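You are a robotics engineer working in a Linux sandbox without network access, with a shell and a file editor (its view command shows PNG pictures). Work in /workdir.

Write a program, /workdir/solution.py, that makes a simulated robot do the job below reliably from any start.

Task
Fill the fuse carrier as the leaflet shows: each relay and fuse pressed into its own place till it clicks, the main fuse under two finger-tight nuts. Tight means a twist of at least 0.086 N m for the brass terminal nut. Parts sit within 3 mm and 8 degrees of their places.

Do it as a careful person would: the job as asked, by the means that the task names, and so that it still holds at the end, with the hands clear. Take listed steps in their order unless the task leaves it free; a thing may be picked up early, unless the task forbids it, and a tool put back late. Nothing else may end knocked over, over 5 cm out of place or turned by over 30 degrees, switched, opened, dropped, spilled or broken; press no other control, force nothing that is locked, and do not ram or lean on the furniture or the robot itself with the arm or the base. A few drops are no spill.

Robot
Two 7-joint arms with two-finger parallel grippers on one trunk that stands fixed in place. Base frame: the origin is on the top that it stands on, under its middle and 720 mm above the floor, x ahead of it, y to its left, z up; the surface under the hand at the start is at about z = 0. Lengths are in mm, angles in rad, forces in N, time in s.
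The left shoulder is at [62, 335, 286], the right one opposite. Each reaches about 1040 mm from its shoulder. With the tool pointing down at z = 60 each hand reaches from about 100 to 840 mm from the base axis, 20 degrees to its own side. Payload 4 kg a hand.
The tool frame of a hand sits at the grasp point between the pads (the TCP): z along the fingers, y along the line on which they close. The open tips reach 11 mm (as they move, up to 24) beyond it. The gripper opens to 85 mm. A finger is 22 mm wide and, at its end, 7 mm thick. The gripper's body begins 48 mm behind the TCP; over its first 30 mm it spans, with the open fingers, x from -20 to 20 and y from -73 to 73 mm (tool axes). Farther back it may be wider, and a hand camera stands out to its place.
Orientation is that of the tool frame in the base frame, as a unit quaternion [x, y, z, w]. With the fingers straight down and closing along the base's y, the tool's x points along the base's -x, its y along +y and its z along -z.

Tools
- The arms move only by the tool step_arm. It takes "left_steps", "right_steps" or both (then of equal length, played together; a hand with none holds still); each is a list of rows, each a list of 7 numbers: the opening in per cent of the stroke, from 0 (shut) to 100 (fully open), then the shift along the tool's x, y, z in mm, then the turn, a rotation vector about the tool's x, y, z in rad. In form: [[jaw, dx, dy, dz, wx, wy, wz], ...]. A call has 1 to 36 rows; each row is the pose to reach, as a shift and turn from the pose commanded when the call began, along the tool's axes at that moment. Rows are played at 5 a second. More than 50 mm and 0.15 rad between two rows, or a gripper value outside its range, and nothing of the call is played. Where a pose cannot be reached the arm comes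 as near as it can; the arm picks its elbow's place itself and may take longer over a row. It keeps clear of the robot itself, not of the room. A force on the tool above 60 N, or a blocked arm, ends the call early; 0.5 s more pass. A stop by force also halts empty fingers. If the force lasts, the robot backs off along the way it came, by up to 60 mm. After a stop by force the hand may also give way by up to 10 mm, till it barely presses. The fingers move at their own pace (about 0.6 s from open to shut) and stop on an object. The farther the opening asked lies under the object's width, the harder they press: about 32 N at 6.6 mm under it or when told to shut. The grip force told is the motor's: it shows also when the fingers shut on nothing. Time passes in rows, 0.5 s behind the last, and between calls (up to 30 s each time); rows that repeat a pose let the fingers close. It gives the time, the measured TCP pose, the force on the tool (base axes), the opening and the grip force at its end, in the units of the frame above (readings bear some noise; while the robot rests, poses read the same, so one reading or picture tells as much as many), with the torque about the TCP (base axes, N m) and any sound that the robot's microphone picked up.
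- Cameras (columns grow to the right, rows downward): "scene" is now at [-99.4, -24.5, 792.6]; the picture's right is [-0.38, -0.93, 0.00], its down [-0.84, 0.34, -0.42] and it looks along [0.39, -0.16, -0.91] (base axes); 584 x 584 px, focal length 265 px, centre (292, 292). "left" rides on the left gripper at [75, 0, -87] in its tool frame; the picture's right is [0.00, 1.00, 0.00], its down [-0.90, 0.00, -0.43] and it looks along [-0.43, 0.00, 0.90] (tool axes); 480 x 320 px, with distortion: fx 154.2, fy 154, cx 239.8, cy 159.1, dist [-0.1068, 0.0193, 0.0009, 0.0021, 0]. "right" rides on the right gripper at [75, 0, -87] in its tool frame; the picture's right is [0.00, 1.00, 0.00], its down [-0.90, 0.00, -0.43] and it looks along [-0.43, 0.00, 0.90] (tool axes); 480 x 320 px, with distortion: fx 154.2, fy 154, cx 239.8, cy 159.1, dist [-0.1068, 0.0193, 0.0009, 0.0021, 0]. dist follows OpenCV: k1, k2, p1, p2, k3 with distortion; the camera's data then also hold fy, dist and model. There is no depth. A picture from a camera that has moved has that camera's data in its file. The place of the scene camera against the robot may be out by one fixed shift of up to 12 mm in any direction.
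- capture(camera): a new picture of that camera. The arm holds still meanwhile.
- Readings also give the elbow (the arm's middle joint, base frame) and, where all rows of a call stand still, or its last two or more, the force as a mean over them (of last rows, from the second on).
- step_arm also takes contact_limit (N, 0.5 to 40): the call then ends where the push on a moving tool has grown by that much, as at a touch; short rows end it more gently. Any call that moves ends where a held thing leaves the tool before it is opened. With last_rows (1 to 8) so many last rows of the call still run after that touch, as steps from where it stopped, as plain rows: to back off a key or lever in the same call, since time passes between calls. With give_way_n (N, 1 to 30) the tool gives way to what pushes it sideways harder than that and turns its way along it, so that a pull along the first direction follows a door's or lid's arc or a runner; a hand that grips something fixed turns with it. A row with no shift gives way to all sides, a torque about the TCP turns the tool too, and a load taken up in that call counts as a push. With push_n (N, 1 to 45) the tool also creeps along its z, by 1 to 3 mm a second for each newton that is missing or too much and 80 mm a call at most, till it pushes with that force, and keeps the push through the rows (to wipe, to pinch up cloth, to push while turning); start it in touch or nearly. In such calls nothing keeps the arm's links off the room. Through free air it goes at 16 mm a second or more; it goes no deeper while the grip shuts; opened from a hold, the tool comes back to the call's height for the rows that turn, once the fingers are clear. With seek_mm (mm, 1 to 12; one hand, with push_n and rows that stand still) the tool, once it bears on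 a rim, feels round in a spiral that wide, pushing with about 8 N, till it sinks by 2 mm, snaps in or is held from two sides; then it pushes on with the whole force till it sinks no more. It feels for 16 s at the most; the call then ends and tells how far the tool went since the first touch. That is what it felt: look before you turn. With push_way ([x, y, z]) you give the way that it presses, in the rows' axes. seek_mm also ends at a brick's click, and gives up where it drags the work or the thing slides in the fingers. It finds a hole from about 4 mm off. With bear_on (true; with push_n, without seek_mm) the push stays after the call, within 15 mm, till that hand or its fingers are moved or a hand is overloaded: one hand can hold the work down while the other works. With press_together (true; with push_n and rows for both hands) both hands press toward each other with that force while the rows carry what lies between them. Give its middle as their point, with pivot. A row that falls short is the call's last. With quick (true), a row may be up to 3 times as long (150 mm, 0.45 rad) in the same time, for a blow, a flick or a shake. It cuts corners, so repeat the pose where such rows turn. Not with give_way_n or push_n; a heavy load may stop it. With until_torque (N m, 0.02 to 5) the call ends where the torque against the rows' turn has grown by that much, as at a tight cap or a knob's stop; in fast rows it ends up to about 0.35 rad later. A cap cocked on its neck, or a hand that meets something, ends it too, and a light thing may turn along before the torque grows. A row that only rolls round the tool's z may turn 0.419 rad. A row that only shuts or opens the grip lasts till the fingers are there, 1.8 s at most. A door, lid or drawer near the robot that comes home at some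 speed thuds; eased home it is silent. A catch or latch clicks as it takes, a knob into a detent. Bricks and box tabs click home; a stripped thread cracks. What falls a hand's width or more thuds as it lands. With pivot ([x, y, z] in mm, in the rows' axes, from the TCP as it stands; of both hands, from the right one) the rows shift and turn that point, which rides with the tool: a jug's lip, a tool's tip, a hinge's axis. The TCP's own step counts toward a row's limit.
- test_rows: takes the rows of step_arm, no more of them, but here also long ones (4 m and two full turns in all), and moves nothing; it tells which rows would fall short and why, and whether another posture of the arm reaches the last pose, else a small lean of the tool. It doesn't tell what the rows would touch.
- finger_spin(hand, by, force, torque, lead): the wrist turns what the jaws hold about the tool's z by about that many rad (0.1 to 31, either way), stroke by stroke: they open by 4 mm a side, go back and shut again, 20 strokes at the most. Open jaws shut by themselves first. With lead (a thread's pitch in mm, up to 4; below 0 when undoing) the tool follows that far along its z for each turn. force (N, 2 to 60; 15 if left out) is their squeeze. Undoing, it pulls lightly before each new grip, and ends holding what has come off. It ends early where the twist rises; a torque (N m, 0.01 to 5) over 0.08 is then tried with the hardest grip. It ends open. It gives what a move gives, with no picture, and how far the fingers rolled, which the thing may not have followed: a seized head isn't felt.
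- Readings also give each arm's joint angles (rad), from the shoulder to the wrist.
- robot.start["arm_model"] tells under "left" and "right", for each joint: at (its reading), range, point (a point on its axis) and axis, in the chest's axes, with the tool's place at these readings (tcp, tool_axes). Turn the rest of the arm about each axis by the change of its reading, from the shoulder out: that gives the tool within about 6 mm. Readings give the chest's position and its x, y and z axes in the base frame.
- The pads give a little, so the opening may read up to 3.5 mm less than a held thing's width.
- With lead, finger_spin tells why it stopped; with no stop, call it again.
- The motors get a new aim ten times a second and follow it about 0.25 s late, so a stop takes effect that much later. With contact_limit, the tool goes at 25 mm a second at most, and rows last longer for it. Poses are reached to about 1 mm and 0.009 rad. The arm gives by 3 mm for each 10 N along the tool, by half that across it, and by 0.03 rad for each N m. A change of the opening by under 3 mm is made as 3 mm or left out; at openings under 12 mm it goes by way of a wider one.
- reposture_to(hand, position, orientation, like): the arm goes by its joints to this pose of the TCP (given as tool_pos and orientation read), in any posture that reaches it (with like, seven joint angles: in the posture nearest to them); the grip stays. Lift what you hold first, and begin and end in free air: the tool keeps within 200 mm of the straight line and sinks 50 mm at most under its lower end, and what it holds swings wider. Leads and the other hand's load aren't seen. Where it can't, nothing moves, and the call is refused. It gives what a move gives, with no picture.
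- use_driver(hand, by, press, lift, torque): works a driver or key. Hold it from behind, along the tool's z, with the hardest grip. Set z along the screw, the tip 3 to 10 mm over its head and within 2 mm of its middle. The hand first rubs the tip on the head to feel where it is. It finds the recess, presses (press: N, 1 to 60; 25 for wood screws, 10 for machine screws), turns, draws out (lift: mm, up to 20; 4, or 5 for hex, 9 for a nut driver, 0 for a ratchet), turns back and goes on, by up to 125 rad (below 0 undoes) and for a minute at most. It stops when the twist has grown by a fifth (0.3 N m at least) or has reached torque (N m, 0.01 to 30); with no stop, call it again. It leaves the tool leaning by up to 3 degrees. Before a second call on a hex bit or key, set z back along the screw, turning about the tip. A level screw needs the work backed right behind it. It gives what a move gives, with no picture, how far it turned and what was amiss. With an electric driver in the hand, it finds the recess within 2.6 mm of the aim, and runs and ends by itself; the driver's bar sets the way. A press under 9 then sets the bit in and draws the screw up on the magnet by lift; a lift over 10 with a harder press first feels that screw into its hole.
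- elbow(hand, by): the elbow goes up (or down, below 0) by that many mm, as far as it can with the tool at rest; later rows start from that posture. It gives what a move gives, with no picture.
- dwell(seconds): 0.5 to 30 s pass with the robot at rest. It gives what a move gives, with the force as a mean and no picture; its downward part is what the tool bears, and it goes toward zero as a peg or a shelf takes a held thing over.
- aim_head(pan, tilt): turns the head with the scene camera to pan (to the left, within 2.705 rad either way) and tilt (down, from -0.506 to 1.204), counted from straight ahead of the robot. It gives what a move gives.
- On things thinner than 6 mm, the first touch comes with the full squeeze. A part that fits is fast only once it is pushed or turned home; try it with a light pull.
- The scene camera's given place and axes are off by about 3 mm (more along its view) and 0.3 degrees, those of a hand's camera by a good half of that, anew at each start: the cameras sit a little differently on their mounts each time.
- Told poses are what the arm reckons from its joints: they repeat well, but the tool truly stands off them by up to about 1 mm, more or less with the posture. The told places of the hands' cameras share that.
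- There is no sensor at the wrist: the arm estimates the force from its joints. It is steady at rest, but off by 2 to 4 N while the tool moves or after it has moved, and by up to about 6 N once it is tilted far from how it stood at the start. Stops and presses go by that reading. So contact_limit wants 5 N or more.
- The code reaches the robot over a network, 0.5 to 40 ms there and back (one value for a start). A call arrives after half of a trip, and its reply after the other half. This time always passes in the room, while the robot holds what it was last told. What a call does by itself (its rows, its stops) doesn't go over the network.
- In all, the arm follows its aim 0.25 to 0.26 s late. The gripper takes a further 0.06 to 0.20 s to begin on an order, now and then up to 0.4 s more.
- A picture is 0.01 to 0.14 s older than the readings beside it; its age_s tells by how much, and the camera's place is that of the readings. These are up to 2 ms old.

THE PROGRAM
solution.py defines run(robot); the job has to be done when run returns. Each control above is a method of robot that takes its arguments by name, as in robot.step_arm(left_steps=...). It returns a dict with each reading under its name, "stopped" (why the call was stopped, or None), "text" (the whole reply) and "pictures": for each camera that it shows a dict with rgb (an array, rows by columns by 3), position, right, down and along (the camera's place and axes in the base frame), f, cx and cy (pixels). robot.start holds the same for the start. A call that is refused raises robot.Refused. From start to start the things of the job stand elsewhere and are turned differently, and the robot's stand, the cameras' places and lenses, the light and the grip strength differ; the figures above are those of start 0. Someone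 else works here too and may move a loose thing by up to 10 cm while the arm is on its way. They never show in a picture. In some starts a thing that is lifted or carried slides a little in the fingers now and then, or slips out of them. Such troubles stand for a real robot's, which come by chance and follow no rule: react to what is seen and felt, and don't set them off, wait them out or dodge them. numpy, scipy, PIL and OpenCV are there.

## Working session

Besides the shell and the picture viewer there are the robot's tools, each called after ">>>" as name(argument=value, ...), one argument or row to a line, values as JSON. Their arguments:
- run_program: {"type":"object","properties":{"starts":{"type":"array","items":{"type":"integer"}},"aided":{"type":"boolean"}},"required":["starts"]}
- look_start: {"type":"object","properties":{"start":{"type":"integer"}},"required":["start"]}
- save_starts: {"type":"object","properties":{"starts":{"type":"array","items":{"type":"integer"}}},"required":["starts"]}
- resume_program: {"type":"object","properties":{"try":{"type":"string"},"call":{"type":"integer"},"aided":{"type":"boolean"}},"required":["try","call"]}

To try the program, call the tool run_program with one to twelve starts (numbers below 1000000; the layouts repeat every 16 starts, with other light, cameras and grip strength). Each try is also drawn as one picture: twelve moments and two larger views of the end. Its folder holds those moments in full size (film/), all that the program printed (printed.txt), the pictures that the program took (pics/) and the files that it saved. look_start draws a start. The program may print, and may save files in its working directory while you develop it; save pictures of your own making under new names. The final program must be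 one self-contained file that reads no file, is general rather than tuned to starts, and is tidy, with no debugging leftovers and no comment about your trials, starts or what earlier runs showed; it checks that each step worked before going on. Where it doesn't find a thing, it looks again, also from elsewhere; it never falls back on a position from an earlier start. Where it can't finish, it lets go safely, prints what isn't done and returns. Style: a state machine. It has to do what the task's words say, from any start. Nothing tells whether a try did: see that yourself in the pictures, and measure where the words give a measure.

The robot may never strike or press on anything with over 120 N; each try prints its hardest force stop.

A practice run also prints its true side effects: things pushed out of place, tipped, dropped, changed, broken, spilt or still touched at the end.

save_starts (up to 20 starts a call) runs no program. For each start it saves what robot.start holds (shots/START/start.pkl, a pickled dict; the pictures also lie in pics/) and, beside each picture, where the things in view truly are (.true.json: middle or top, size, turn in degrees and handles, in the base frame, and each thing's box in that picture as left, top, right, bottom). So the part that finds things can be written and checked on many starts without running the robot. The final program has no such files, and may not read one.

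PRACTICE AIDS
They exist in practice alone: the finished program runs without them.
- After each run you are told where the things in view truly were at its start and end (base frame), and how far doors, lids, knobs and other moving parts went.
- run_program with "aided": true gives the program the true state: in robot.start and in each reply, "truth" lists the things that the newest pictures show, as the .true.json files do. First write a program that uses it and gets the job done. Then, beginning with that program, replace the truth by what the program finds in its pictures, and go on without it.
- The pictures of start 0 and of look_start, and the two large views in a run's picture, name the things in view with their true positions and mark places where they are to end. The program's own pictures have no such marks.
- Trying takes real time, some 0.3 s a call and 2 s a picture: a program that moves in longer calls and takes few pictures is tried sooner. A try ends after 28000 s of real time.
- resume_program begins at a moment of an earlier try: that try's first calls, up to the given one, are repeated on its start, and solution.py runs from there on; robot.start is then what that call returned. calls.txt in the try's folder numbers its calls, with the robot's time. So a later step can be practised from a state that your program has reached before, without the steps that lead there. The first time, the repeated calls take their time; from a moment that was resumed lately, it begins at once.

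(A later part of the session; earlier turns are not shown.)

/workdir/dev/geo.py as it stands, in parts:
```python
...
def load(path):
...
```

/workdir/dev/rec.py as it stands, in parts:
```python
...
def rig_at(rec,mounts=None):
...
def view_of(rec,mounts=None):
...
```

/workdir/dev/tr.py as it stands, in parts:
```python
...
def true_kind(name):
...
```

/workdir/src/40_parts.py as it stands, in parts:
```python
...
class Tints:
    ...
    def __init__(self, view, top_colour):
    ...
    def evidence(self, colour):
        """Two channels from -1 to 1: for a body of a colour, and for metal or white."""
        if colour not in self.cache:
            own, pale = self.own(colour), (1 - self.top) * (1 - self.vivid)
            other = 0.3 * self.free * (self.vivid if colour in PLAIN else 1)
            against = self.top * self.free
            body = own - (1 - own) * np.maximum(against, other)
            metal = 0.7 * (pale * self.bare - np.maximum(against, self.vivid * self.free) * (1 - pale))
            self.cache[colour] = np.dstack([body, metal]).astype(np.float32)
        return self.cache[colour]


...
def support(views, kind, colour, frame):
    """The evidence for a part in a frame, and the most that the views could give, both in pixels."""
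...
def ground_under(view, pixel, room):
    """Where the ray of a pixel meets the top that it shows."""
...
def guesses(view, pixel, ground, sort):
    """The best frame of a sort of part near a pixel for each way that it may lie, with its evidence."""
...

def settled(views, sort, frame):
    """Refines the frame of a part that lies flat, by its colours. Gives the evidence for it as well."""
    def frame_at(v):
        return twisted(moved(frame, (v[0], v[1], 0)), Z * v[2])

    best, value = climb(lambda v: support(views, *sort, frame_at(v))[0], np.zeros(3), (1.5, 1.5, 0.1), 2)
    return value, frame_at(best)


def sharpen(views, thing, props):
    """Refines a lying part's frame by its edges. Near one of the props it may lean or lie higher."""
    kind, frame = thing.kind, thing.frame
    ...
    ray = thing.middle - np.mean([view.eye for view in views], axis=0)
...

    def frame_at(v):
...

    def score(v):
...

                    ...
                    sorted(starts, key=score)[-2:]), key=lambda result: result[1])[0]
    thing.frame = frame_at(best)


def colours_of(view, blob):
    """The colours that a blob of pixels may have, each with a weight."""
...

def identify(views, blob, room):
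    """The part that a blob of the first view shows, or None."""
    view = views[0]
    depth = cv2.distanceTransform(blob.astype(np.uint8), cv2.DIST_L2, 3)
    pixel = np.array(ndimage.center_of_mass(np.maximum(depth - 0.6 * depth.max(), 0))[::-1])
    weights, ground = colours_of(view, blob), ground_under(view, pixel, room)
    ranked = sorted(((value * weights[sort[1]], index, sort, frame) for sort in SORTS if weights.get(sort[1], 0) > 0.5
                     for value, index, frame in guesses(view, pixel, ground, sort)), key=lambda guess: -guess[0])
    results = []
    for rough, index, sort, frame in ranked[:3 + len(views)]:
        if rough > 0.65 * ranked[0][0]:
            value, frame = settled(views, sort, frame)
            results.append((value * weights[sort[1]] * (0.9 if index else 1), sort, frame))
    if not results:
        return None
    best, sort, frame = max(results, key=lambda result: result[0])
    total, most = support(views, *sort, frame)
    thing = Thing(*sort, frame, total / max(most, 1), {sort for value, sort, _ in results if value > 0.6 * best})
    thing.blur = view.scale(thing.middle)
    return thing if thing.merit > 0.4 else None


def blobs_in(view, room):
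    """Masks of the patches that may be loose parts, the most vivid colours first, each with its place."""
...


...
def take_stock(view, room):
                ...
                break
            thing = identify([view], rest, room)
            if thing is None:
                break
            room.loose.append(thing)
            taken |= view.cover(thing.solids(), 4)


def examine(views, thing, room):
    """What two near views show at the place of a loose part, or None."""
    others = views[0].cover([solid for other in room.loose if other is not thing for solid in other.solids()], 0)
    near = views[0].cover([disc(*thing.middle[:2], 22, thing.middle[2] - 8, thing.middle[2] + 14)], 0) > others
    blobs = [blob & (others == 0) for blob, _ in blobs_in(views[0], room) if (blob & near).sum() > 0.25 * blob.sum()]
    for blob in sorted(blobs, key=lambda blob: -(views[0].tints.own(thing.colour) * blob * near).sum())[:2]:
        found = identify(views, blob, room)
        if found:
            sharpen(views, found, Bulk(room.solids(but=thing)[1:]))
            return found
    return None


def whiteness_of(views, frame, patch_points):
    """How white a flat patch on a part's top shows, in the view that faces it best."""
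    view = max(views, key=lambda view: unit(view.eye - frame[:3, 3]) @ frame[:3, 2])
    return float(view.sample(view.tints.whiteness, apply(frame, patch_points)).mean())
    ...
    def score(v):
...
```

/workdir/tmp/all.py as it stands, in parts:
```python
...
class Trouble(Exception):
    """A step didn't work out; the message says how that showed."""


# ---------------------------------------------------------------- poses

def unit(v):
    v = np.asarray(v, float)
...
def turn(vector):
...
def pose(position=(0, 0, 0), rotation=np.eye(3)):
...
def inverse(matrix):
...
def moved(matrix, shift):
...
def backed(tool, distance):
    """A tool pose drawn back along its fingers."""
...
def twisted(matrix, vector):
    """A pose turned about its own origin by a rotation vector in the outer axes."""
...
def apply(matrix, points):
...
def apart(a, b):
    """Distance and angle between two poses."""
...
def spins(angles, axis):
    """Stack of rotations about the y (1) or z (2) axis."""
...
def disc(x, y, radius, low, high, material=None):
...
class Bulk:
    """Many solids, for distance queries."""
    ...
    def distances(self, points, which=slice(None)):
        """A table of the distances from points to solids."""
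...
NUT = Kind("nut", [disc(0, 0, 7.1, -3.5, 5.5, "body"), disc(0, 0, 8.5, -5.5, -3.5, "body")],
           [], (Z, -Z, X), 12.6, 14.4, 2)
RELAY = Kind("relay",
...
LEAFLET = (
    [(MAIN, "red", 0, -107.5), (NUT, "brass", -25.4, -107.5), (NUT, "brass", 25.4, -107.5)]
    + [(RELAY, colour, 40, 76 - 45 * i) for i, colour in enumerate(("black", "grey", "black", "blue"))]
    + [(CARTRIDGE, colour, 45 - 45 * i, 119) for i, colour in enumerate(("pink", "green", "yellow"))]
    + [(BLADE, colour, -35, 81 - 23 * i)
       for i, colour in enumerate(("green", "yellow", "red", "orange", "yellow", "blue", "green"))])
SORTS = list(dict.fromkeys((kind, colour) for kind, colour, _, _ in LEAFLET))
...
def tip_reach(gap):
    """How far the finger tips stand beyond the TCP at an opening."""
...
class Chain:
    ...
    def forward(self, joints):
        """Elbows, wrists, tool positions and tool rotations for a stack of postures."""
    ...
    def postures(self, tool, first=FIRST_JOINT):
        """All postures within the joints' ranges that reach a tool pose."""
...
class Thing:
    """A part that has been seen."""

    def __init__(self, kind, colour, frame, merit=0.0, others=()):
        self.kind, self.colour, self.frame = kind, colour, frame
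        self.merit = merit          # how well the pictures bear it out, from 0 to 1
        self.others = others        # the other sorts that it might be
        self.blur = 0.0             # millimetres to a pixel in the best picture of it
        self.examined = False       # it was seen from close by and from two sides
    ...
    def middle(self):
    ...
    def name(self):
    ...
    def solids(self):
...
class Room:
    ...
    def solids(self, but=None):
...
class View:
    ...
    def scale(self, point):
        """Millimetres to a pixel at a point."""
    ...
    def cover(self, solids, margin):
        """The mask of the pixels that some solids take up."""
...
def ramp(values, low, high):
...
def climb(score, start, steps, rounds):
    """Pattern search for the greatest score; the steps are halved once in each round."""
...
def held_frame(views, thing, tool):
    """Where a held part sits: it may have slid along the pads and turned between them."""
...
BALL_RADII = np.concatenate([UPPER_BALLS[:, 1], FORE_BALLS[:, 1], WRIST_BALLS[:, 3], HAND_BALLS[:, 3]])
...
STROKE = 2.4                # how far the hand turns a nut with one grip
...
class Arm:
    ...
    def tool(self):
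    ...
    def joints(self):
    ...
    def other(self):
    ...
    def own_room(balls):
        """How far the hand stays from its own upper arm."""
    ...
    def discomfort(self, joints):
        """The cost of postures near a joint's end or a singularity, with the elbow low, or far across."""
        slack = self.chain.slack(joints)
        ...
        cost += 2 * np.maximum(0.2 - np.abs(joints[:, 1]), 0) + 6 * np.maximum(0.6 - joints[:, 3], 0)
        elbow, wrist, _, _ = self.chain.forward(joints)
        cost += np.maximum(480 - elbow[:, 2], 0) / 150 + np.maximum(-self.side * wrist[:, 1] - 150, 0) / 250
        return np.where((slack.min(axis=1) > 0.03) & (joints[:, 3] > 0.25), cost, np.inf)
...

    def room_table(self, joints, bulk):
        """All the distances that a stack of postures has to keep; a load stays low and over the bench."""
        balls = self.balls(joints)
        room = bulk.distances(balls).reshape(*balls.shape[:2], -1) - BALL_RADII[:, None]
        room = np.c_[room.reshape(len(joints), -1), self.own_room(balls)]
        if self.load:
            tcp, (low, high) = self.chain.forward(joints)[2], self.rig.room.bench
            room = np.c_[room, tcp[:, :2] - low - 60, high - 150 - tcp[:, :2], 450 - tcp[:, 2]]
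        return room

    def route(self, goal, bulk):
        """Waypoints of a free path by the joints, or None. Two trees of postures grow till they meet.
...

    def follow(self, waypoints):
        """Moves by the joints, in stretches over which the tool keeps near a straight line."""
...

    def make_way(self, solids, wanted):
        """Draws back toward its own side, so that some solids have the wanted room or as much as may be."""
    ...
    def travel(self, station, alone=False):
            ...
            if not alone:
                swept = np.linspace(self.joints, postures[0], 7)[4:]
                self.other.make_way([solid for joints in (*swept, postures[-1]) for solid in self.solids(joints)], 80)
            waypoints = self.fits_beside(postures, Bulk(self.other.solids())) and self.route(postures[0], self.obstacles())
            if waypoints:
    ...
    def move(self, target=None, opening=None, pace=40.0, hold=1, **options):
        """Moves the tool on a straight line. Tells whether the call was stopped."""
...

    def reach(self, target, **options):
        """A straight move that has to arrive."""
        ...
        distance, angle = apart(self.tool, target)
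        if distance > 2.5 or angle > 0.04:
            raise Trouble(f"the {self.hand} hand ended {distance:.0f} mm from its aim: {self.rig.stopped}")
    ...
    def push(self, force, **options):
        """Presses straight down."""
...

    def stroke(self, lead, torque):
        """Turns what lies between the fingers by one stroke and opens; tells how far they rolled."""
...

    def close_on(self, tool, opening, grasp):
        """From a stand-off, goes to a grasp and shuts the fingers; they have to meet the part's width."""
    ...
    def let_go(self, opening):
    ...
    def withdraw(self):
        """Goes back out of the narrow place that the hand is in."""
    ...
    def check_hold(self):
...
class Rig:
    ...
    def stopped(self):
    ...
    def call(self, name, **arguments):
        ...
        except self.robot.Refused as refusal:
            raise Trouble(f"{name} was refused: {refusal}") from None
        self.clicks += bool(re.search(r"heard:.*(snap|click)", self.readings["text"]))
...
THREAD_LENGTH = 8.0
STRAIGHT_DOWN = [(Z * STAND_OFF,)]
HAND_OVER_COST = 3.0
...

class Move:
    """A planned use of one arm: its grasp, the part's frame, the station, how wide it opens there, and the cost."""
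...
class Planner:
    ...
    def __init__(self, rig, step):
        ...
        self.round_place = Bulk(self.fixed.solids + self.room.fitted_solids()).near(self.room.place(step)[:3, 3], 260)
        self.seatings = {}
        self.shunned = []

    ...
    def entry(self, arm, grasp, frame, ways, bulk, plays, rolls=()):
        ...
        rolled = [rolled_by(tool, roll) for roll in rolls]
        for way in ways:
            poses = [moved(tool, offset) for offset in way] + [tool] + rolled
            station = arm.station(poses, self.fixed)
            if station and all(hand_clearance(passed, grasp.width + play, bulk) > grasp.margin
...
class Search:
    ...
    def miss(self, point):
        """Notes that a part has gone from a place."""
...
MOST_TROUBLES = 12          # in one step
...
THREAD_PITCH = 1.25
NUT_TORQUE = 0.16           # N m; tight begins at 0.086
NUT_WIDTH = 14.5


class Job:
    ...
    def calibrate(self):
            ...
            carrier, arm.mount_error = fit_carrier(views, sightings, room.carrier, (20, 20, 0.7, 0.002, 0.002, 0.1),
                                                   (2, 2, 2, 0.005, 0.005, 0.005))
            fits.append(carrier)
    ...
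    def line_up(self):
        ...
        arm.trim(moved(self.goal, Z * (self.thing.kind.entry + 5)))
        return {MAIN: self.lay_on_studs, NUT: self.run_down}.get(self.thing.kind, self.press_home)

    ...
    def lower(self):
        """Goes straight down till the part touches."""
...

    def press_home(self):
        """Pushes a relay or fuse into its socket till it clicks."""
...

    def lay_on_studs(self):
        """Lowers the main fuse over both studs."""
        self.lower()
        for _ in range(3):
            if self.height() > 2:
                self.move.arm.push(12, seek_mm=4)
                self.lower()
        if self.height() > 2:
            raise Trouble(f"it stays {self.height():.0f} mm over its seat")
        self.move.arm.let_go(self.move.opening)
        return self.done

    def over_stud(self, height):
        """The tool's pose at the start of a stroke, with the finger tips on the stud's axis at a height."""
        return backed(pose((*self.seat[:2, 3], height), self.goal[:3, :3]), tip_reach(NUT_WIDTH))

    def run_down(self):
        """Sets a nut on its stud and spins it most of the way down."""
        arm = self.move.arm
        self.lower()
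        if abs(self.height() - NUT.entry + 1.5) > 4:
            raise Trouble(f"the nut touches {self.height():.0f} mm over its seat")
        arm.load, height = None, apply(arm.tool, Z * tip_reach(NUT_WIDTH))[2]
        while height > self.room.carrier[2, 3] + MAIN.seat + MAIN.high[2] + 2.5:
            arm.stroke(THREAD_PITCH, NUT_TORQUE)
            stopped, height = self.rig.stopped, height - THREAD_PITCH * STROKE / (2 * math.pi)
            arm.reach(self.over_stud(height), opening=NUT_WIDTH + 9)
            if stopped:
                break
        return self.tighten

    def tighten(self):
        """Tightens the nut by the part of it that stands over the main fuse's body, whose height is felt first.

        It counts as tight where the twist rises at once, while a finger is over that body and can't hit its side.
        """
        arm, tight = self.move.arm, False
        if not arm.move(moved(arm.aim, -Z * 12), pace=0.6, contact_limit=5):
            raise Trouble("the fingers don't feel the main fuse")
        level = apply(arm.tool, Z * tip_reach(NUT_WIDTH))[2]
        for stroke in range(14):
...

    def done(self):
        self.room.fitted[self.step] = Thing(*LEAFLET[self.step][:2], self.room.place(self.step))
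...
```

```bash
cd /workdir; python3 - <<'E'
import re
def sub(f,a,b,n=1):
    s=open(f).read(); assert s.count(a)>=1,(f,a); open(f,'w').write(s.replace(a,b) if n==0 else s.replace(a,b,n))
open('dev/ed.py','w').write('''def sub(f,a,b):
    f='/workdir/src/'+[x for x in __import__('os').listdir('/workdir/src') if x.startswith(f)][0] if '/' not in f else f
    s=open(f).read(); assert s.count(a)==1,(f,s.count(a),a[:80]); open(f,'w').write(s.replace(a,b))
def between(f,a,b,new):
    """replaces from the start of a up to the start of b"""
    f='/workdir/src/'+[x for x in __import__('os').listdir('/workdir/src') if x.startswith(f)][0] if '/' not in f else f
    s=open(f).read(); assert s.count(a)==1,(f,s.count(a),a); i=s.index(a); j=s.index(b,i+1) if b else len(s); open(f,'w').write(s[:i]+new+s[j:])
''')
exec(open('dev/ed.py').read())
sub('10','''    """A step didn't work out; the message says how that showed."""
''','''    """A step didn't work out; the message says how that showed."""


class Refusal(Trouble):
    """The robot turned a call down and nothing moved."""
''')
sub('45','raise Trouble(f"{name} was refused','raise Refusal(f"{name} was refused')
between('45','    def follow(self','    def make_way','''    def repose(self, joints):
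        """Moves by the joints. What the robot refuses is done in halves, and at last on a straight line."""
        _, _, tcp, rotation = (part[0] for part in self.chain.forward(joints))
        try:
            self.rig.call("reposture_to", hand=self.hand, position=tcp.tolist(), like=joints.tolist(),
                          orientation=Rotation.from_matrix(rotation).as_quat().tolist())
            self.aim = pose(tcp, rotation)
        except Refusal:
            if np.abs(joints - self.joints).max() > 0.6:
                self.repose((self.joints + joints) / 2)
                return self.repose(joints)
            self.move(pose(tcp, rotation))
        if self.rig.stopped or np.abs(self.joints - joints).max() > 0.55:
            self.aim = self.tool
            self.check_hold()
            raise Trouble(f"the {self.hand} arm didn't get there: {self.rig.stopped or 'another posture'}")
        self.check_hold()

    def follow(self, waypoints):
        """Moves through postures, in stretches over which the tool keeps near a straight line."""
        for path in map(joint_path, waypoints, waypoints[1:]):
            tcp, i = self.chain.forward(path)[2], 0
            while i < len(path) - 1:
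                for j in range(len(path) - 1, i, -1):
                    stray = np.linalg.norm(tcp[i:j + 1] - np.linspace(tcp[i], tcp[j], j - i + 1), axis=1).max()
                    if stray < 150 and tcp[i:j + 1, 2].min() > min(tcp[i, 2], tcp[j, 2]) - 30:
                        break
                self.repose(path[j])
                i = j

''')
sub('45','''        """The cost of postures near a joint's end or a singularity, with the elbow low, or far across."""''',
'''        """The cost of postures near a joint's end or a singularity, flipped at the wrist, low, high or far across."""''')
sub('45','''        elbow, wrist, _, _ = self.chain.forward(joints)
        cost += np.maximum(480''','''        elbow, wrist, tcp, _ = self.chain.forward(joints)
        cost += 1.5 * (joints[:, 5] < 0) + np.maximum(tcp[:, 2] - 420, 0) / 50
        cost += np.maximum(480''')
between('45','    def room_table','    def route','''    def room_table(self, joints, bulk):
        """All the distances that a stack of postures has to keep; a load stays low and over the bench."""
        balls, tcp = self.balls(joints), self.chain.forward(joints)[2]
        room = bulk.distances(balls).reshape(*balls.shape[:2], -1) - BALL_RADII[:, None]
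        room = np.c_[room.reshape(len(joints), -1), self.own_room(balls), (450 if self.load else 620) - tcp[:, 2]]
        if self.load:
            low, high = self.rig.room.bench
            room = np.c_[room, tcp[:, :2] - low - 60, high - 150 - tcp[:, :2]]
        return room

''')
sub('45','''                swept = np.linspace(self.joints, postures[0], 7)[4:]
                self.other.make_way([solid for joints in (*swept, postures[-1]) for solid in self.solids(joints)], 80)
''','''                swept = [*np.linspace(self.joints, postures[0], 7)[0 if self.load else 4:], postures[-1]]
                self.other.make_way([solid for joints in swept for solid in self.solids(joints)], 150 if self.load else 80)
''')
between('45','    def stroke(self','    def close_on','''    def spin(self, lead, torque):
        """Turns what lies between the fingers by one stroke and opens. Tells whether that was stopped."""
        self.rig.call("finger_spin", hand=self.hand, by=STROKE, lead=lead, torque=torque)
        self.aim, self.opening = self.tool, self.gap
        return bool(self.rig.stopped)

    def wrench(self, point, angle, torque):
        """Turns the shut hand clockwise about the upright through a point, up to a torque. Tells how far it came."""
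        before = self.aim
        rows = [[0, 0, 0, 0, *(-share * before[2, :3]).tolist()] for share in np.linspace(0, angle, 13)[1:]]
        self.rig.call("step_arm", **{f"{self.hand}_steps": rows}, pivot=apply(inverse(before), point).tolist(),
                      until_torque=torque)
        self.aim = self.tool
        return apart(before, self.tool)[1] if self.rig.stopped else angle

''')
# planner: the wrench poses
sub('50','''STRAIGHT_DOWN =''','''NUT_WIDTH = 14.5
WRENCH_STROKE = 0.8
STRAIGHT_DOWN =''')
sub('50','''class Move:''','''def over_stud(seat, rotation, height):
    """The tool's pose with its finger tips on a nut's axis, at a height over that nut's middle at home."""
    return backed(pose(seat[:3, 3] + Z * height, rotation), tip_reach(NUT_WIDTH))


def beside_fuse(seat, rotation, outward):
    """The tool's pose at the start of a tightening stroke: it grips with the pads' ends, clear of the main fuse."""
    swing = turn(Z * WRENCH_STROKE / 2)
    return moved(over_stud(seat, swing @ rotation @ spins(math.pi / 2, 2), 0), swing @ outward * 6)


class Move:''')
sub('50','''        self.seatings = {}
''','''        self.outward = self.room.carrier[:3, 0] * np.sign(LEAFLET[step][2])     # from the main fuse to a nut
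        self.seatings = {}
''')
sub('50','''        for way in ways:
            poses = [moved(tool, offset) for offset in way] + [tool] + rolled
''','''        last = [beside_fuse(frame, tool[:3, :3], self.outward)] if rolled else []
        for way in ways:
            poses = [moved(tool, offset) for offset in way] + [tool] + rolled + last
''')
sub('60','NUT_WIDTH = 14.5\n','')
sub('60','NUT_TORQUE = 0.16 ','NUT_TORQUE = 0.18 ')
sub('60','(2, 2, 2, 0.005','(2, 2, 3, 0.005')
between('60','    def lay_on_studs','    def done','''    def lay_on_studs(self):
        """Lowers the main fuse over both studs."""
        self.settle(4.5)
        self.move.arm.let_go(self.move.opening)
        return self.done

    def set_on_stud(self):
        """Lowers a nut till it sits on its stud's thread."""
        self.settle(THREAD_LENGTH + 3.6)
        if self.height() < THREAD_LENGTH - 3.5:
            raise Trouble("the nut goes down beside its stud")
        self.move.arm.load = None
        self.move.arm.move(opening=NUT_WIDTH + 9)
        return self.run_down

    def run_down(self):
        """Spins the nut down for as long as it stands over the main fuse's body."""
        arm = self.move.arm
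        for stroke in range(16):
            height = max(7.4 - stroke * THREAD_PITCH * STROKE / (2 * math.pi), 5.2)
            arm.reach(over_stud(self.seat, self.goal[:3, :3], height), opening=NUT_WIDTH + 9, slack=4)
            if arm.spin(THREAD_PITCH, NUT_TORQUE):
                break
        return self.tighten

    def tighten(self):
        """Turns the nut on in short strokes, till twice running the twist rises at once."""
        arm, firm = self.move.arm, 0
        start = beside_fuse(self.seat, self.goal[:3, :3], self.planner.outward)
        arm.move(moved(arm.aim, Z * 4), opening=NUT_WIDTH + 8)
        arm.reach(moved(start, Z * 9), slack=4)
        for _ in range(36):
            arm.reach(start, pace=4, slack=4)
            arm.move(opening=0)
            gripped = 11 < arm.gap < 16.2
            firm = firm + 1 if gripped and arm.wrench(self.seat[:3, 3], WRENCH_STROKE, NUT_TORQUE) < 0.45 else 0
            arm.move(opening=NUT_WIDTH + 8)
            if firm == 2 or not gripped:
                break
        arm.move(moved(arm.aim, Z * 9))
        if firm == 2:
            arm.withdraw()
            return self.done
        arm.reach(over_stud(self.seat, self.goal[:3, :3], 7), slack=4)
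        arm.move(opening=0)
        on_stud = gripped or arm.gap > 11
        arm.move(opening=NUT_WIDTH + 9)
        self.troubles += 3
        if on_stud and self.troubles < MOST_TROUBLES:
            return self.run_down
        self.search.miss(self.seat[:3, 3])
        raise Trouble("the nut doesn't get tight" if on_stud else "the nut isn't on its stud")

''')
sub('60','''    def press_home(self):''','''    def settle(self, height):
        """Lowers the part over studs to under a height, feeling for the way where it catches."""
        self.lower()
        for _ in range(2):
            if self.height() > height:
                self.move.arm.push(10, seek_mm=4)
                self.lower()
        if self.height() > height:
            raise Trouble(f"it stays {self.height():.0f} mm over its seat")

    def press_home(self):''')
sub('60','NUT: self.run_down}','NUT: self.set_on_stud}')
sub('45','''    def reach(self, target, **options):''','''    def reach(self, target, slack=3.0, **options):''')
sub('45','if distance > 2.5 or angle > 0.04:','if distance > slack or angle > slack / 60:')
E
cat dev/build.py; cat dev/fake.py | cut -c1-220
```

```text
# usage: build.py [dev [ONLY=...] [TIME_LIMIT=...]]
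import glob,sys,re
s=''.join(open(f).read() for f in sorted(glob.glob('/workdir/src/*.py')))
if len(sys.argv)>1:
    job=open('/workdir/src/60_job.py').read()
    states=sorted(set(re.findall(r'self\.(\w+)\b(?!\()',job))&set(re.findall(r'    def (\w+)\(self\):',job))-{'holder'})
    s+='\nONLY=None; TIME_LIMIT=4000; STATES=%r\n'%' '.join(states)+'\n'.join(sys.argv[2:])+'\n'+open('/workdir/dev/patch.py').read()
open('/workdir/solution.py','w').write(s); compile(s,'solution.py','exec'); print(len(s.split('\n')),'lines')
# kinematic stand-in for the robot: checks planning and state logic (vision replaced by truth)
exec(open('/workdir/dev/ld.py').read())
import sys,copy
S=int(sys.argv[1]); VERB='-v' in sys.argv; rng=np.random.default_rng(S)
rig0,st0=rig_of(S%16); R0=rig0.room
def all_truth(s):
    out={}
    for cam in ('scene','left','right'):
        for t in truth_of(s,cam): out[(t['name'],tuple(t['centre']))]=t
    return list(out.values())
R0.carrier=pose((*R0.carrier[:2,3],42))
if S>=16:
    c=np.array([rng.uniform(175,285),rng.uniform(-270,135),42]); sh=c-R0.carrier[:3,3]
    R0.carrier=pose(c); R0.leaflet=pose((c[0]+rng.uniform(190,250),c[1]+rng.uniform(-50,250),0)); R0.bench=np.array([[-50,min(c[1]-620,-520)],[c[0]+460,max(c[1]+620,520)]])
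R0.rack=moved(R0.carrier,(-18,-273,-24))
TRUE=[]
if S<16:
    for t in all_truth(S):
        k,c=true_kind(t['name'])
        if k: TRUE.append(Thing(k,c,true_frame(t)))
need=[(k,c) for k,c,_,_ in LEAFLET]
for t in TRUE: need.remove(t.sort)
def penetrates(t,others,m):
    pts=np.vstack([s.corners() for s in t.solids()]+[t.middle[None]])
    return Bulk(others).distance(pts).min()<m
for k,c in need:
    while True:
        up=k.rests[0]; f=pose((*(R0.carrier[:2,3]+rng.uniform((-200,-450),(200,450))),-(k.corners@up).min()),turn(Z*rng.uniform(0,7))@turn_onto(up,Z))
        t=Thing(k,c,f)
        if f[0,3]>85 and np.hypot(*f[:2,3])<640 and not penetrates(t,R0.fixtures(),6) and not penetrates(t,[s for x in TRUE for s in x.solids()],28) and not(apply(inverse(R0.leaflet),f[:3,3])[0]>-25 and abs(apply(inverse
    TRUE.append(t)
find_bench=lambda v:R0.bench; find_carrier=lambda v,b:R0.carrier; find_leaflet=lambda v,r:R0.leaflet; find_rack=lambda v,c:R0.rack
openings_in=lambda v,c,r:(np.zeros((20,3)),None); fit_carrier=lambda *a:(R0.carrier,np.eye(4))
Tints=lambda *a:None
def noisy(t,n):
    x=Thing(t.kind,t.colour,twisted(moved(t.frame,rng.normal(0,n,3)*(1,1,0.3)),Z*rng.normal(0,0.04*n)),0.9); x.true=t; return x
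def take_stock(view,room):
    for t in TRUE:
        if not getattr(t,'held',None) and not getattr(t,'home',0) and sees_well(view,t.middle) and view.shows(t.middle+Z*3,view.bare|view.wood) and not any(getattr(x,'true',None) is t for x in room.loose):
            x=noisy(t,1.2); x.blur=view.scale(t.middle); room.loose.append(x)
def examine(views,thing,room):
    t=min(TRUE,key=lambda t:np.linalg.norm(t.middle-thing.middle))
    return noisy(t,0.4) if all(v.shows(t.middle) for v in views) else print('HIDDEN',t.name,t.middle,[(v.eye,v.project(t.middle),v.shows(t.middle)) for v in views],[save('hid',grid([v.free*255*np.ones((3,1,1)) for v in v
def held_frame(views,thing,tool): return moved(thing.true.frame,rng.normal(0,0.4,3))
right_way_round=lambda v,t:t.frame
class Fake:
    class Refused(Exception): pass
    def __init__(s):
        s.start=dict(st0); s.r=dict(st0); s.A={a.hand:a for a in rig0.arms}; s.cmd={h:a.tool for h,a in s.A.items()}; s.t=0; s.warned=set()
        for h,a in s.A.items(): s.setq(h,a.joints)
        s.start=dict(s.r)
    def setq(s,h,q):
        _,_,p,r=s.A[h].chain.forward(q); T=pose(p[0],r[0])
        s.r.update({h+'_joint angles':list(q),h+'_tool_pos':list(p[0]),h+'_orientation':list(Rotation.from_matrix(r[0]).as_quat())}); rig0.readings=s.r
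        for t in TRUE:
            if getattr(t,'held',None) and t.held[0][0]==h: t.frame=T@t.held[0][1]
    def audit(s,h,what):
        a=s.A[h]; free=[x for t in TRUE if not getattr(t,'held',None) and np.linalg.norm(t.middle-a.tool[:3,3])>(45 if what!='repo' else 0) for x in t.solids()]
        B=Bulk(R0.bounds()+R0.fixtures()+free); O=Bulk(a.other.solids())
        for tag,v in (('hand-room',hand_clearance(a.tool,a.gap,B)+ (0.0 if what!='repo' else -2)),('hand-other',hand_clearance(a.tool,a.gap,O)),('links',a.clearance(a.joints,Bulk(B.solids+O.solids),LINKS)[0]+3)):
            if v<=0 and not(JOB.step in (1,2) and what!='repo' and 70<a.tool[2,3]<88 and hand_clearance(moved(a.tool,Z*8),a.gap,B)>0) and (tag,JOB.step,what) not in s.warned: s.warned.add((tag,JOB.step,what)); print('  !
    def out(s,stopped=None,text=''): s.r.update(stopped=stopped,text=text); return dict(s.r)
    def reposture_to(s,hand,position,orientation,like):
        q0=np.array(s.r[hand+'_joint angles']); n=int(np.abs(q0-like).max()/0.08)+2; s.t+=np.abs(q0-like).max()/0.4+1
        for q in np.linspace(q0,like,n): s.setq(hand,q); s.audit(hand,'repo')
        s.cmd[hand]=s.A[hand].tool; return s.out()
    def goto(s,h,T):
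        a=s.A[h]; q=a.joints; Q=a.chain.postures(T,q[0]+np.linspace(-.2,.2,21))
        if len(Q):
            d=np.linalg.norm(Q-q,axis=1)
            if d.min()<0.9: s.setq(h,Q[d.argmin()]); return True
        print('  !! unreachable',h,T[:3,3],JOB.step); return False
    def grip(s,h,gap):
        a=s.A[h]; T=a.tool
        if gap<5 and s.r.get(h+'_stud'): return
        s.r[h+'_stud']=False
        for t in sorted(TRUE,key=lambda t:not getattr(t,'held',None)):
            t.held=getattr(t,'held',[]); mine=[x for x in t.held if x[0]==h]
            if mine:
                if gap>a.gap:
                    t.held=[(o,inverse(s.A[o].tool)@t.frame) for o,_ in t.held if o!=h]
                    if not t.held:
                        t.home=t.middle[2]>35
                        if not t.home:
                            up=max(np.vstack([np.eye(3),-np.eye(3)]),key=lambda u:t.frame[2,:3]@u); Rr=turn_onto(t.frame[:3,:3]@up,Z)@t.frame[:3,:3]
                            t.frame=pose((*t.middle[:2],-(t.kind.corners@up).min()),Rr)
                    break
                return
            elif gap<5 and np.linalg.norm(t.middle-apply(T,Z*20))<35:
                if getattr(t,'home',0):
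                    if t.kind is NUT: gap=8; s.r[h+'_stud']=True; break
                    continue
                sh=np.linspace(0,1,12)[:,None,None,None]; L=apply(inverse(T),np.vstack([(c[:,None]+sh*(c-c[:,None])).reshape(-1,3) for c in [x.corners() for x in t.solids()]]))
                L=L[(np.abs(L[:,0])<11)&(L[:,2]<24)&(np.abs(L[:,1])<a.gap/2+1)]
                if not len(L): continue
                gap=np.ptp(L[:,1])
                g=inverse(T)@t.frame; ax=np.abs(g[1,:3]).argmax()
                if t.kind is not NUT and abs(g[1,ax])>0.97 and abs(gap-(t.kind.high-t.kind.low)[ax])<5: gap=(t.kind.high-t.kind.low)[ax]
                t.held=t.held+[(h,g)]; break
        s.r[h+'_finger_gap']=gap
    def step_arm(s,left_steps=None,right_steps=None,contact_limit=None,push_n=None,seek_mm=None,push_way=None):
        h='left' if left_steps else 'right'; rows=left_steps or right_steps; assert len(rows)<=36,len(rows); base=s.cmd[h]; s.t+=len(rows)*0.2+0.5
        held=next((t for t in TRUE if getattr(t,'held',None) and t.held[0][0]==h),None)
        if push_n:
            T=moved(base,Z*(42+held.kind.seat-held.middle[2])); s.goto(h,T); s.cmd[h]=T; s.t+=5
            err=apart(held.frame,R0.place(JOB.step))
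            if err[0]>3: print('  !! seated off',err)
            return s.out('sank','heard: snap')
        for row in rows:
            T=base@pose(row[1:4],turn(row[4:])); s.grip(h,row[0]*0.85)
            if not s.goto(h,T): break
            s.cmd[h]=T; s.audit(h,'step')
            if contact_limit and held and held.middle[2]<42+held.kind.seat+(1 if held.kind is MAIN else held.kind.entry-1) and held.middle[2]>35 and np.linalg.norm(held.middle[:2]-R0.place(JOB.step)[:2,3])<5: return s.ou
            if contact_limit==5 and T[2,3]<81.5: return s.out('touch')
        return s.out()
    def finger_spin(s,hand,by,lead,torque):
        s.grip(hand,23); s.t+=6; T0=s.cmd[hand]
        for a in np.linspace(0,by,8): T=rolled_by(moved(T0,-Z*a/6.28*lead),a); s.goto(hand,T); s.cmd[hand]=T; s.audit(hand,'spin')
        for t in TRUE:
            if t.kind is NUT and getattr(t,'home',0): t.frame[2,3]=55
        return s.out('twist' if lead<1 else None,'fingers rolled: %.2f'%(by if lead>1 else 0))
    def capture(s,camera):
        if camera=='scene': return st0
        C=s.A[camera].tool@CAMERA_MOUNT; p=dict(st0['pictures'][camera]); s.t+=2
        p.update(position=C[:3,3],right=C[:3,0],down=C[:3,1],along=C[:3,2]); return {'pictures':{camera:p}}
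    def aim_head(s,pan,tilt): return s.out()
F=Fake(); JOB=Job(F); seq=[]; last=[0,time.process_time()]
def wrapstate(n):
    f=getattr(Job,n)
    def g(self):
        if n=='next_step':
            if VERB or any(x in seq for x in('park','recover','give_up')): print(' ',self.step,self.title(self.step),' '.join(seq),'sim %.0f cpu %.1f'%(F.t-last[0],time.process_time()-last[1]))
            seq.clear(); last[:]=F.t,time.process_time()
        else: seq.append(n+('(%s)'%self.holder.hand[0] if n=='carry' else ''))
        return f(self)
    setattr(Job,n,g)
for n in 'survey calibrate next_step find inspect pick carry hand_over park line_up recover give_up finish'.split(): wrapstate(n)
print('layout',S,R0.carrier[:2,3]); JOB.run(); print('  sim %.0f cpu %.0f'%(F.t,time.process_time()))
```

```bash
cd /workdir; python3 - <<'E'
exec(open('dev/ed.py').read())
sub('15','''           [], (Z, -Z, X), 12.6''','''           [disc(0, 0, 3.8, z - 0.01, z + 0.01, "hole") for z in (-5.5, 5.5)], (Z, -Z, X), 12.6''')
sub('40','''            body = own - (1 - own) * np.maximum(against, other)
''','''            if colour == "brass":
                own = np.maximum(own, 0.8 * pale * ramp(self.light, 1.2, 1.6) * self.bare)
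            body = own - (1 - own) * np.maximum(against, other)
''')
sub('40','''    """Refines a lying part's frame by its edges. Near one of the props it may lean or lie higher."""''',
'''    """Refines a lying part's frame by its edges and rates it. Near one of the props it may lean or lie higher."""''')
sub('40','''    thing.frame = frame_at(best)

''','''    thing.frame = frame_at(best)
    return score(best)

''')
between('40','def identify','def blobs_in','''def identify(views, blob, room):
    """The parts and ways to lie that a blob of the first view may show, the best first."""
    view = views[0]
    depth = cv2.distanceTransform(blob.astype(np.uint8), cv2.DIST_L2, 3)
    pixel = np.array(ndimage.center_of_mass(np.maximum(depth - 0.6 * depth.max(), 0))[::-1])
    weights, ground = colours_of(view, blob), ground_under(view, pixel, room)
    ranked = sorted(((value * weights[sort[1]], index, sort, frame) for sort in SORTS if weights.get(sort[1], 0) > 0.5
                     for value, index, frame in guesses(view, pixel, ground, sort)), key=lambda guess: -guess[0])
    things = []
    for rough, index, sort, frame in ranked[:3 + len(views)]:
        if rough > 0.65 * ranked[0][0]:
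            frame = settled(views, sort, frame)
            total, most = support(views, *sort, frame)
            things.append(Thing(*sort, frame, total / max(most, 1)))
            things[-1].weight = total * weights[sort[1]] * (0.9 if index else 1)
    things.sort(key=lambda thing: -thing.weight)
    for thing in things:
        thing.others = {other.sort for other in things if other.weight > 0.6 * things[0].weight}
        thing.blur = view.scale(thing.middle)
    return things if things and things[0].merit > 0.4 else []


''')
between('40','def settled','def sharpen','''def settled(views, sort, frame):
    """Refines the frame of a part that lies flat, by its colours."""
    def frame_at(v):
        return twisted(moved(frame, (v[0], v[1], 0)), Z * v[2])

    return frame_at(climb(lambda v: support(views, *sort, frame_at(v))[0], np.zeros(3), (1.5, 1.5, 0.1), 2)[0])


''')
sub('40','''            thing = identify([view], rest, room)
            if thing is None:
                break
            room.loose.append(thing)
            taken |= view.cover(thing.solids(), 4)
''','''            found = identify([view], rest, room)
            if not found:
                break
            room.loose.append(found[0])
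            taken |= view.cover(found[0].solids(), 4)
''')
between('40','def examine','def whiteness_of','''def examine(views, thing, room):
    """What two near views show at the place of a loose part, or None."""
    for view, second in (views, views[::-1]):
        others = view.cover([solid for other in room.loose if other is not thing for solid in other.solids()], 0)
        near = view.cover([disc(*thing.middle[:2], 22, thing.middle[2] - 8, thing.middle[2] + 14)], 0) > others
        blobs = [blob & (others == 0) for blob, _ in blobs_in(view, room) if (blob & near).sum() > 0.25 * blob.sum()]
        for blob in sorted(blobs, key=lambda blob: -(view.tints.own(thing.colour) * blob * near).sum())[:2]:
            found = identify([view, second], blob, room)
            if found:
                props, most = Bulk(room.solids(but=thing)[1:]), found[0].weight
                return max((one for one in found if one.weight > 0.7 * most),
                           key=lambda one: sharpen(views, one, props) + EW * one.weight / most)
    return None
EW=0.25

''')
sub('25','''    def __init__(self, kind, colour, frame, merit=0.0, others=()):''','''    def __init__(self, kind, colour, frame, merit=0.0):''')
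sub('25','''        self.others = others        # the other sorts that it might be
''','''        self.weight = 0.0           # the same in pixels
        self.others = ()            # the other sorts that it might be
''')
E
for w in 0.1 0.25 0.6; do sed -i "s/^EW=.*/EW=$w/" src/40_parts.py; echo EW $w; python3 dev/v5.py; done
```

```text
EW 0.1
011_start2 9 brass nut m0.99 brass terminal nut [180.0, 35.0, 6.0] [-0.1  0.4 -0.5] tilt 180 0
011_start2 19 brass nut m0.98 brass terminal nut [401.0, 39.0, 6.0] [-0.2  0.8 -0.5] tilt 180 0
011_start3 35 none brass nut [275.5 320.8  10.5] brass terminal nut [303.0, 325.0, 6.0]
011_start4 35 brass nut m0.97 brass terminal nut [410.0, 1.0, 6.0] [-0.5 -1.4 -0.5] tilt 180 0
011_start4 39 brass nut m0.97 brass terminal nut [410.0, 1.0, 6.0] [-0.5 -1.1 -0.5] tilt 180 0
011_start4 43 brass nut m0.97 brass terminal nut [410.0, -1.0, 6.0] [-0.9  0.  -0.5] tilt 180 0
011_start4 45 brass nut m0.98 brass terminal nut [411.0, 0.0, 6.0] [-0.3  0.  -0.5] tilt 180 0
011_start4 49 brass nut m0.98 brass terminal nut [412.0, -2.0, 6.0] [-0.1 -0.5 -0.5] tilt 180 0
62 median abs [0.52, 0.38, 0.5] 0.46 s each
EW 0.25
011_start2 9 brass nut m0.99 brass terminal nut [180.0, 35.0, 6.0] [-0.1  0.4 -0.5] tilt 180 0
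011_start2 19 brass nut m0.98 brass terminal nut [401.0, 39.0, 6.0] [-0.2  0.8 -0.5] tilt 180 0
011_start3 35 none brass nut [275.5 320.8  10.5] brass terminal nut [303.0, 325.0, 6.0]
011_start4 45 brass nut m0.98 brass terminal nut [411.0, 0.0, 6.0] [-0.3  0.  -0.5] tilt 180 0
011_start4 49 brass nut m0.98 brass terminal nut [412.0, -2.0, 6.0] [-0.1 -0.5 -0.5] tilt 180 0
62 median abs [0.49, 0.38, 0.5] 0.46 s each
EW 0.6
011_start2 9 brass nut m0.99 brass terminal nut [180.0, 35.0, 6.0] [-0.1  0.4 -0.5] tilt 180 0
011_start3 35 none brass nut [275.5 320.8  10.5] brass terminal nut [303.0, 325.0, 6.0]
62 median abs [0.52, 0.37, 0.5] 0.45 s each
```

```bash
cd /workdir; python3 - <<'E'
exec(open('dev/ed.py').read())
sub('40','EW * one.weight','0.6 * one.weight'); sub('40','EW=0.6\n','\n')
sub('15','(Z, -Z, X), 12.6','(Z, X), 12.6')
E
cat > dev/v7.py <<'E'
exec(open('/workdir/dev/rec.py').read())
import sys
pairs,held=pickle.load(open('/workdir/tmp/set.pkl','rb')); rng=np.random.default_rng(0)
cases=[]
for recs in held:
    rig=rig_at(recs[0],recs[0]['mounts']); arm=next(a for a in rig.arms if a.load); th=arm.load
    views=[view_of(r,r['mounts'])[1] for r in recs]
    ts=[t for r in recs for t in r['truth'] if true_kind(t['name'])==th.sort]
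    if not ts: continue
    t=min(ts,key=lambda t:np.linalg.norm(t['centre']-th.middle))
    cases.append((recs[0]['run'][9:],recs[0]['n'],views,th,arm.tool,t))
def one(c,shift=(0,0,0)):
    run,n,views,th,tool,t=c; x=Thing(th.kind,th.colour,moved(th.frame,tool[:3,:3]@shift))
    f=held_frame(views,x,tool); return [(m[:3,3]-t['centre'])@tool[:3,:3] for m in (x.frame,f)],[np.degrees(np.arccos(m[2,2]))-t['tilt'] for m in (x.frame,f)]
if __name__=='__main__':
  for c in cases:
    e,a=one(c); e2,a2=one(c,(3,0,-3))
    print(c[0],c[1],len(c[2]),c[3].name[-9:],'pred',e[0],'%.0f'%a[0],'fit',e[1],'%.0f'%a[1],'shifted',e2[1],'%.0f'%a2[1])
E
python3 dev/v7.py | sed -E 's/ +/ /g'
```

```text
1 8 1 main fuse pred [-0.7 -0.2 -2.6] 0 fit [ 0.5 -0.2 -2.3] 1 shifted [ 1.9 -0.2 -5.2] 1
1 11 1 main fuse pred [ 0.2 -0.4 -0.9] 0 fit [-0.4 -0.4 -1.2] 0 shifted [ 1.5 -0.4 -3.9] 0
1 12 1 main fuse pred [ 3.6 -0.1 -2.2] -7 fit [ 2.5 -0.1 -2.3] -6 shifted [ 5.8 -0.1 -5.6] -6
1 13 1 main fuse pred [ 4.1 -0.4 -1.3] -5 fit [ 2.6 -0.4 -1.4] -5 shifted [ 5.8 -0.4 -4.7] -4
1 14 1 main fuse pred [ 3.3 0.2 -2.4] -4 fit [ 2.4 0.2 -2.1] -2 shifted [ 4.8 0.2 -5.7] -4
1 15 1 main fuse pred [ 3.5 -0.4 -2.1] -3 fit [ 0.8 -0.4 -1.3] -3 shifted [ 5.2 -0.4 -5.7] -3
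1 16 1 main fuse pred [ 3.5 -0.3 -2. ] -2 fit [ 0.8 -0.3 -1.5] -2 shifted [ 5.2 -0.3 -5.6] -1
1 17 1 main fuse pred [ 2.5 -0.5 -2.3] -4 fit [ 1.9 -0.5 -2.3] -3 shifted [ 3.9 -0.5 -5.4] -3
1 20 1 brass nut pred [ 1.3 0.1 -3.4] -8 fit [ 2.7 0.1 -7.1] -6 shifted [ 3.1 0.1 -7.8] -6
2 8 1 main fuse pred [-0.4 -0.5 -0.5] -3 fit [-1. -0.5 -0.5] -3 shifted [ 2.9 -0.5 -3.4] -2
2 13 1 brass nut pred [ 0.5 -0.1 -3.4] -6 fit [ 1.1 -0.1 -3. ] -3 shifted [ 2.9 -0.1 -8.9] -4
2 16 1 brass nut pred [-1.6 -0.5 -4.6] -8 fit [ 1. -0.5 -4. ] -6 shifted [ 2.7 -0.5 -6.8] -7
2 33 2 brass nut pred [ 0.2 0.4 -0.2] -4 fit [-1.9 0.4 1. ] -4 shifted [-2.3 0.4 0.5] -1
2 35 2 brass nut pred [-4.2 1. -1.4] -20 fit [-2.5 1. 1. ] -9 shifted [-1.6 1. 0.3] -4
2 43 2 brass nut pred [ 1.1 0.3 -1.1] -3 fit [-0.1 0.3 -0.6] -2 shifted [ 0.2 0.3 -0.7] -1
2 45 2 brass nut pred [-0.8 -0.3 -0.2] -1 fit [-0.6 -0.3 -0.1] -1 shifted [ 1.9 -0.3 -3.6] -1
2 47 1 brass nut pred [ 0.5 0.5 -0.8] -2 fit [ 0.6 0.5 -0.8] -1 shifted [ 4.7 0.5 -9.2] 16
2 48 1 brass nut pred [ 0.3 0.6 -0.7] 0 fit [ 0.6 0.6 -3.6] 4 shifted [ 2.3 0.6 -6.7] 4
2 49 1 brass nut pred [ 1.7 -0.6 -1.1] 0 fit [ 0.1 -0.6 -1.1] 2 shifted [ 1.7 -0.6 -5.3] 0
2 56 2 ack relay pred [2.2 0.8 0.4] -2 fit [ 0.6 0.8 -0.8] 2 shifted [ 2.2 0.8 -3.1] 9
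2 58 2 ack relay pred [0.2 0.4 0.8] -2 fit [-0. 0.4 0.2] -2 shifted [-0.3 0.4 -0.6] -2
2 62 2 idge fuse pred [ 1.8 1. -2. ] -2 fit [ 0.9 1. -0.2] -0 shifted [-1.4 1. 0.7] -2
2 64 2 idge fuse pred [ 0.7 1. -0.5] -0 fit [ 1. 1. -1.1] 0 shifted [ 1.1 1. -1.4] -0
2 68 2 lade fuse pred [-0.4 -0.7 0.4] 1 fit [-0.7 -0.7 1. ] -2 shifted [-0.6 -0.7 0.7] -2
2 70 2 lade fuse pred [0.7 1. 0.4] -1 fit [0.4 1. 0.4] -1 shifted [ 0.8 1. -0.7] -2
2 72 1 lade fuse pred [ 0.2 1.1 -0.4] -1 fit [-0.2 1.1 -0.5] 1 shifted [ 1.3 1.1 -2.3] 2
3 8 1 main fuse pred [ 1.9 -0.2 -2.9] 0 fit [ 1.2 -0.2 -3.1] 1 shifted [ 5.8 -0.2 -5.7] 5
3 11 1 main fuse pred [ 1.3 0.1 -2.5] 0 fit [ 1.6 0.1 -2.5] 1 shifted [ 3.2 0.1 -5.4] 1
3 14 1 main fuse pred [ 1.1 0.1 -3.5] 0 fit [ 2. 0.1 -3.2] 0 shifted [ 6.2 0.1 -5.7] 5
3 17 1 main fuse pred [ 0.5 0.3 -1.2] -5 fit [ 0.8 0.3 -1.1] -4 shifted [ 4.7 0.3 -3.9] -5
3 18 1 main fuse pred [ 6. 0.6 -5.3] -5 fit [ 6.4 0.6 -5.1] -4 shifted [ 8. 0.6 -8.3] -4
3 19 1 main fuse pred [ 5.8 0.4 -6.2] -1 fit [ 5.2 0.4 -6.1] 4 shifted [ 7.4 0.4 -8.9] 3
3 22 1 main fuse pred [-0.8 -0.4 -3.1] 0 fit [ 0.4 -0.4 -1.3] 2 shifted [ 2.2 -0.4 -4.6] 0
3 25 1 main fuse pred [ 1.8 -0.3 -1.8] 0 fit [ 1.5 -0.3 -1.5] 1 shifted [ 6.2 -0.3 -4.1] 1
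3 28 1 main fuse pred [-2.2 0.2 -3.9] 0 fit [ 1.7 0.2 -2.7] 1 shifted [ 7. 0.2 -7. ] 4
3 29 1 main fuse pred [ 6.7 0.5 -5.5] -4 fit [ 6.7 0.5 -5.7] -3 shifted [ 8.6 0.5 -8.6] -4
3 30 1 main fuse pred [ 8.1 -0.3 -6.5] -2 fit [ 0.5 -0.3 0.4] 5 shifted [ 9. -0.3 -9.5] 2
3 39 1 brass nut pred [ 0.4 0.7 -2.4] -6 fit [ 1. 0.7 -2.1] -4 shifted [ 3.4 0.7 -5.3] -4
3 43 1 brass nut pred [ 0. 0.6 -1.4] -10 fit [-0.2 0.6 -1.1] -5 shifted [ 1.6 0.6 -6.8] -7
3 46 1 brass nut pred [ 1.1 0.3 -2.5] -5 fit [ 1.5 0.3 -2.3] -5 shifted [ 3.8 0.3 -5.6] -5
3 47 1 brass nut pred [ 1.5 -0.6 -3.4] -5 fit [ 0.1 -0.6 -3.4] -5 shifted [ 2.2 -0.6 -6.5] -3
4 10 1 main fuse pred [ 0.9 0.3 -3.2] -3 fit [ 2.7 0.3 -3.2] -1 shifted [ 4.1 0.3 -5.9] -3
4 11 1 main fuse pred [ 5. 0.3 -2.4] -1 fit [-1.8 0.3 2.5] 5 shifted [ 5.6 0.3 -5.5] 3
4 18 1 main fuse pred [-1.6 -0.2 -5.4] 0 fit [-0.5 -0.2 1.8] 7 shifted [ 3.7 -0.2 -4.7] 5
4 19 1 main fuse pred [ 5.7 0.5 -4.7] -4 fit [ 5.4 0.5 -4.9] -3 shifted [ 6.5 0.5 -8.3] -3
4 20 1 main fuse pred [ 6.3 0. -5.9] -1 fit [ 4. 0. -5.5] 1 shifted [ 6.5 0. -8.8] 1
4 26 1 main fuse pred [ 1.4 0. -0. ] -2 fit [ 0.2 0. -0.2] -2 shifted [ 1.9 0. -3.6] 0
```

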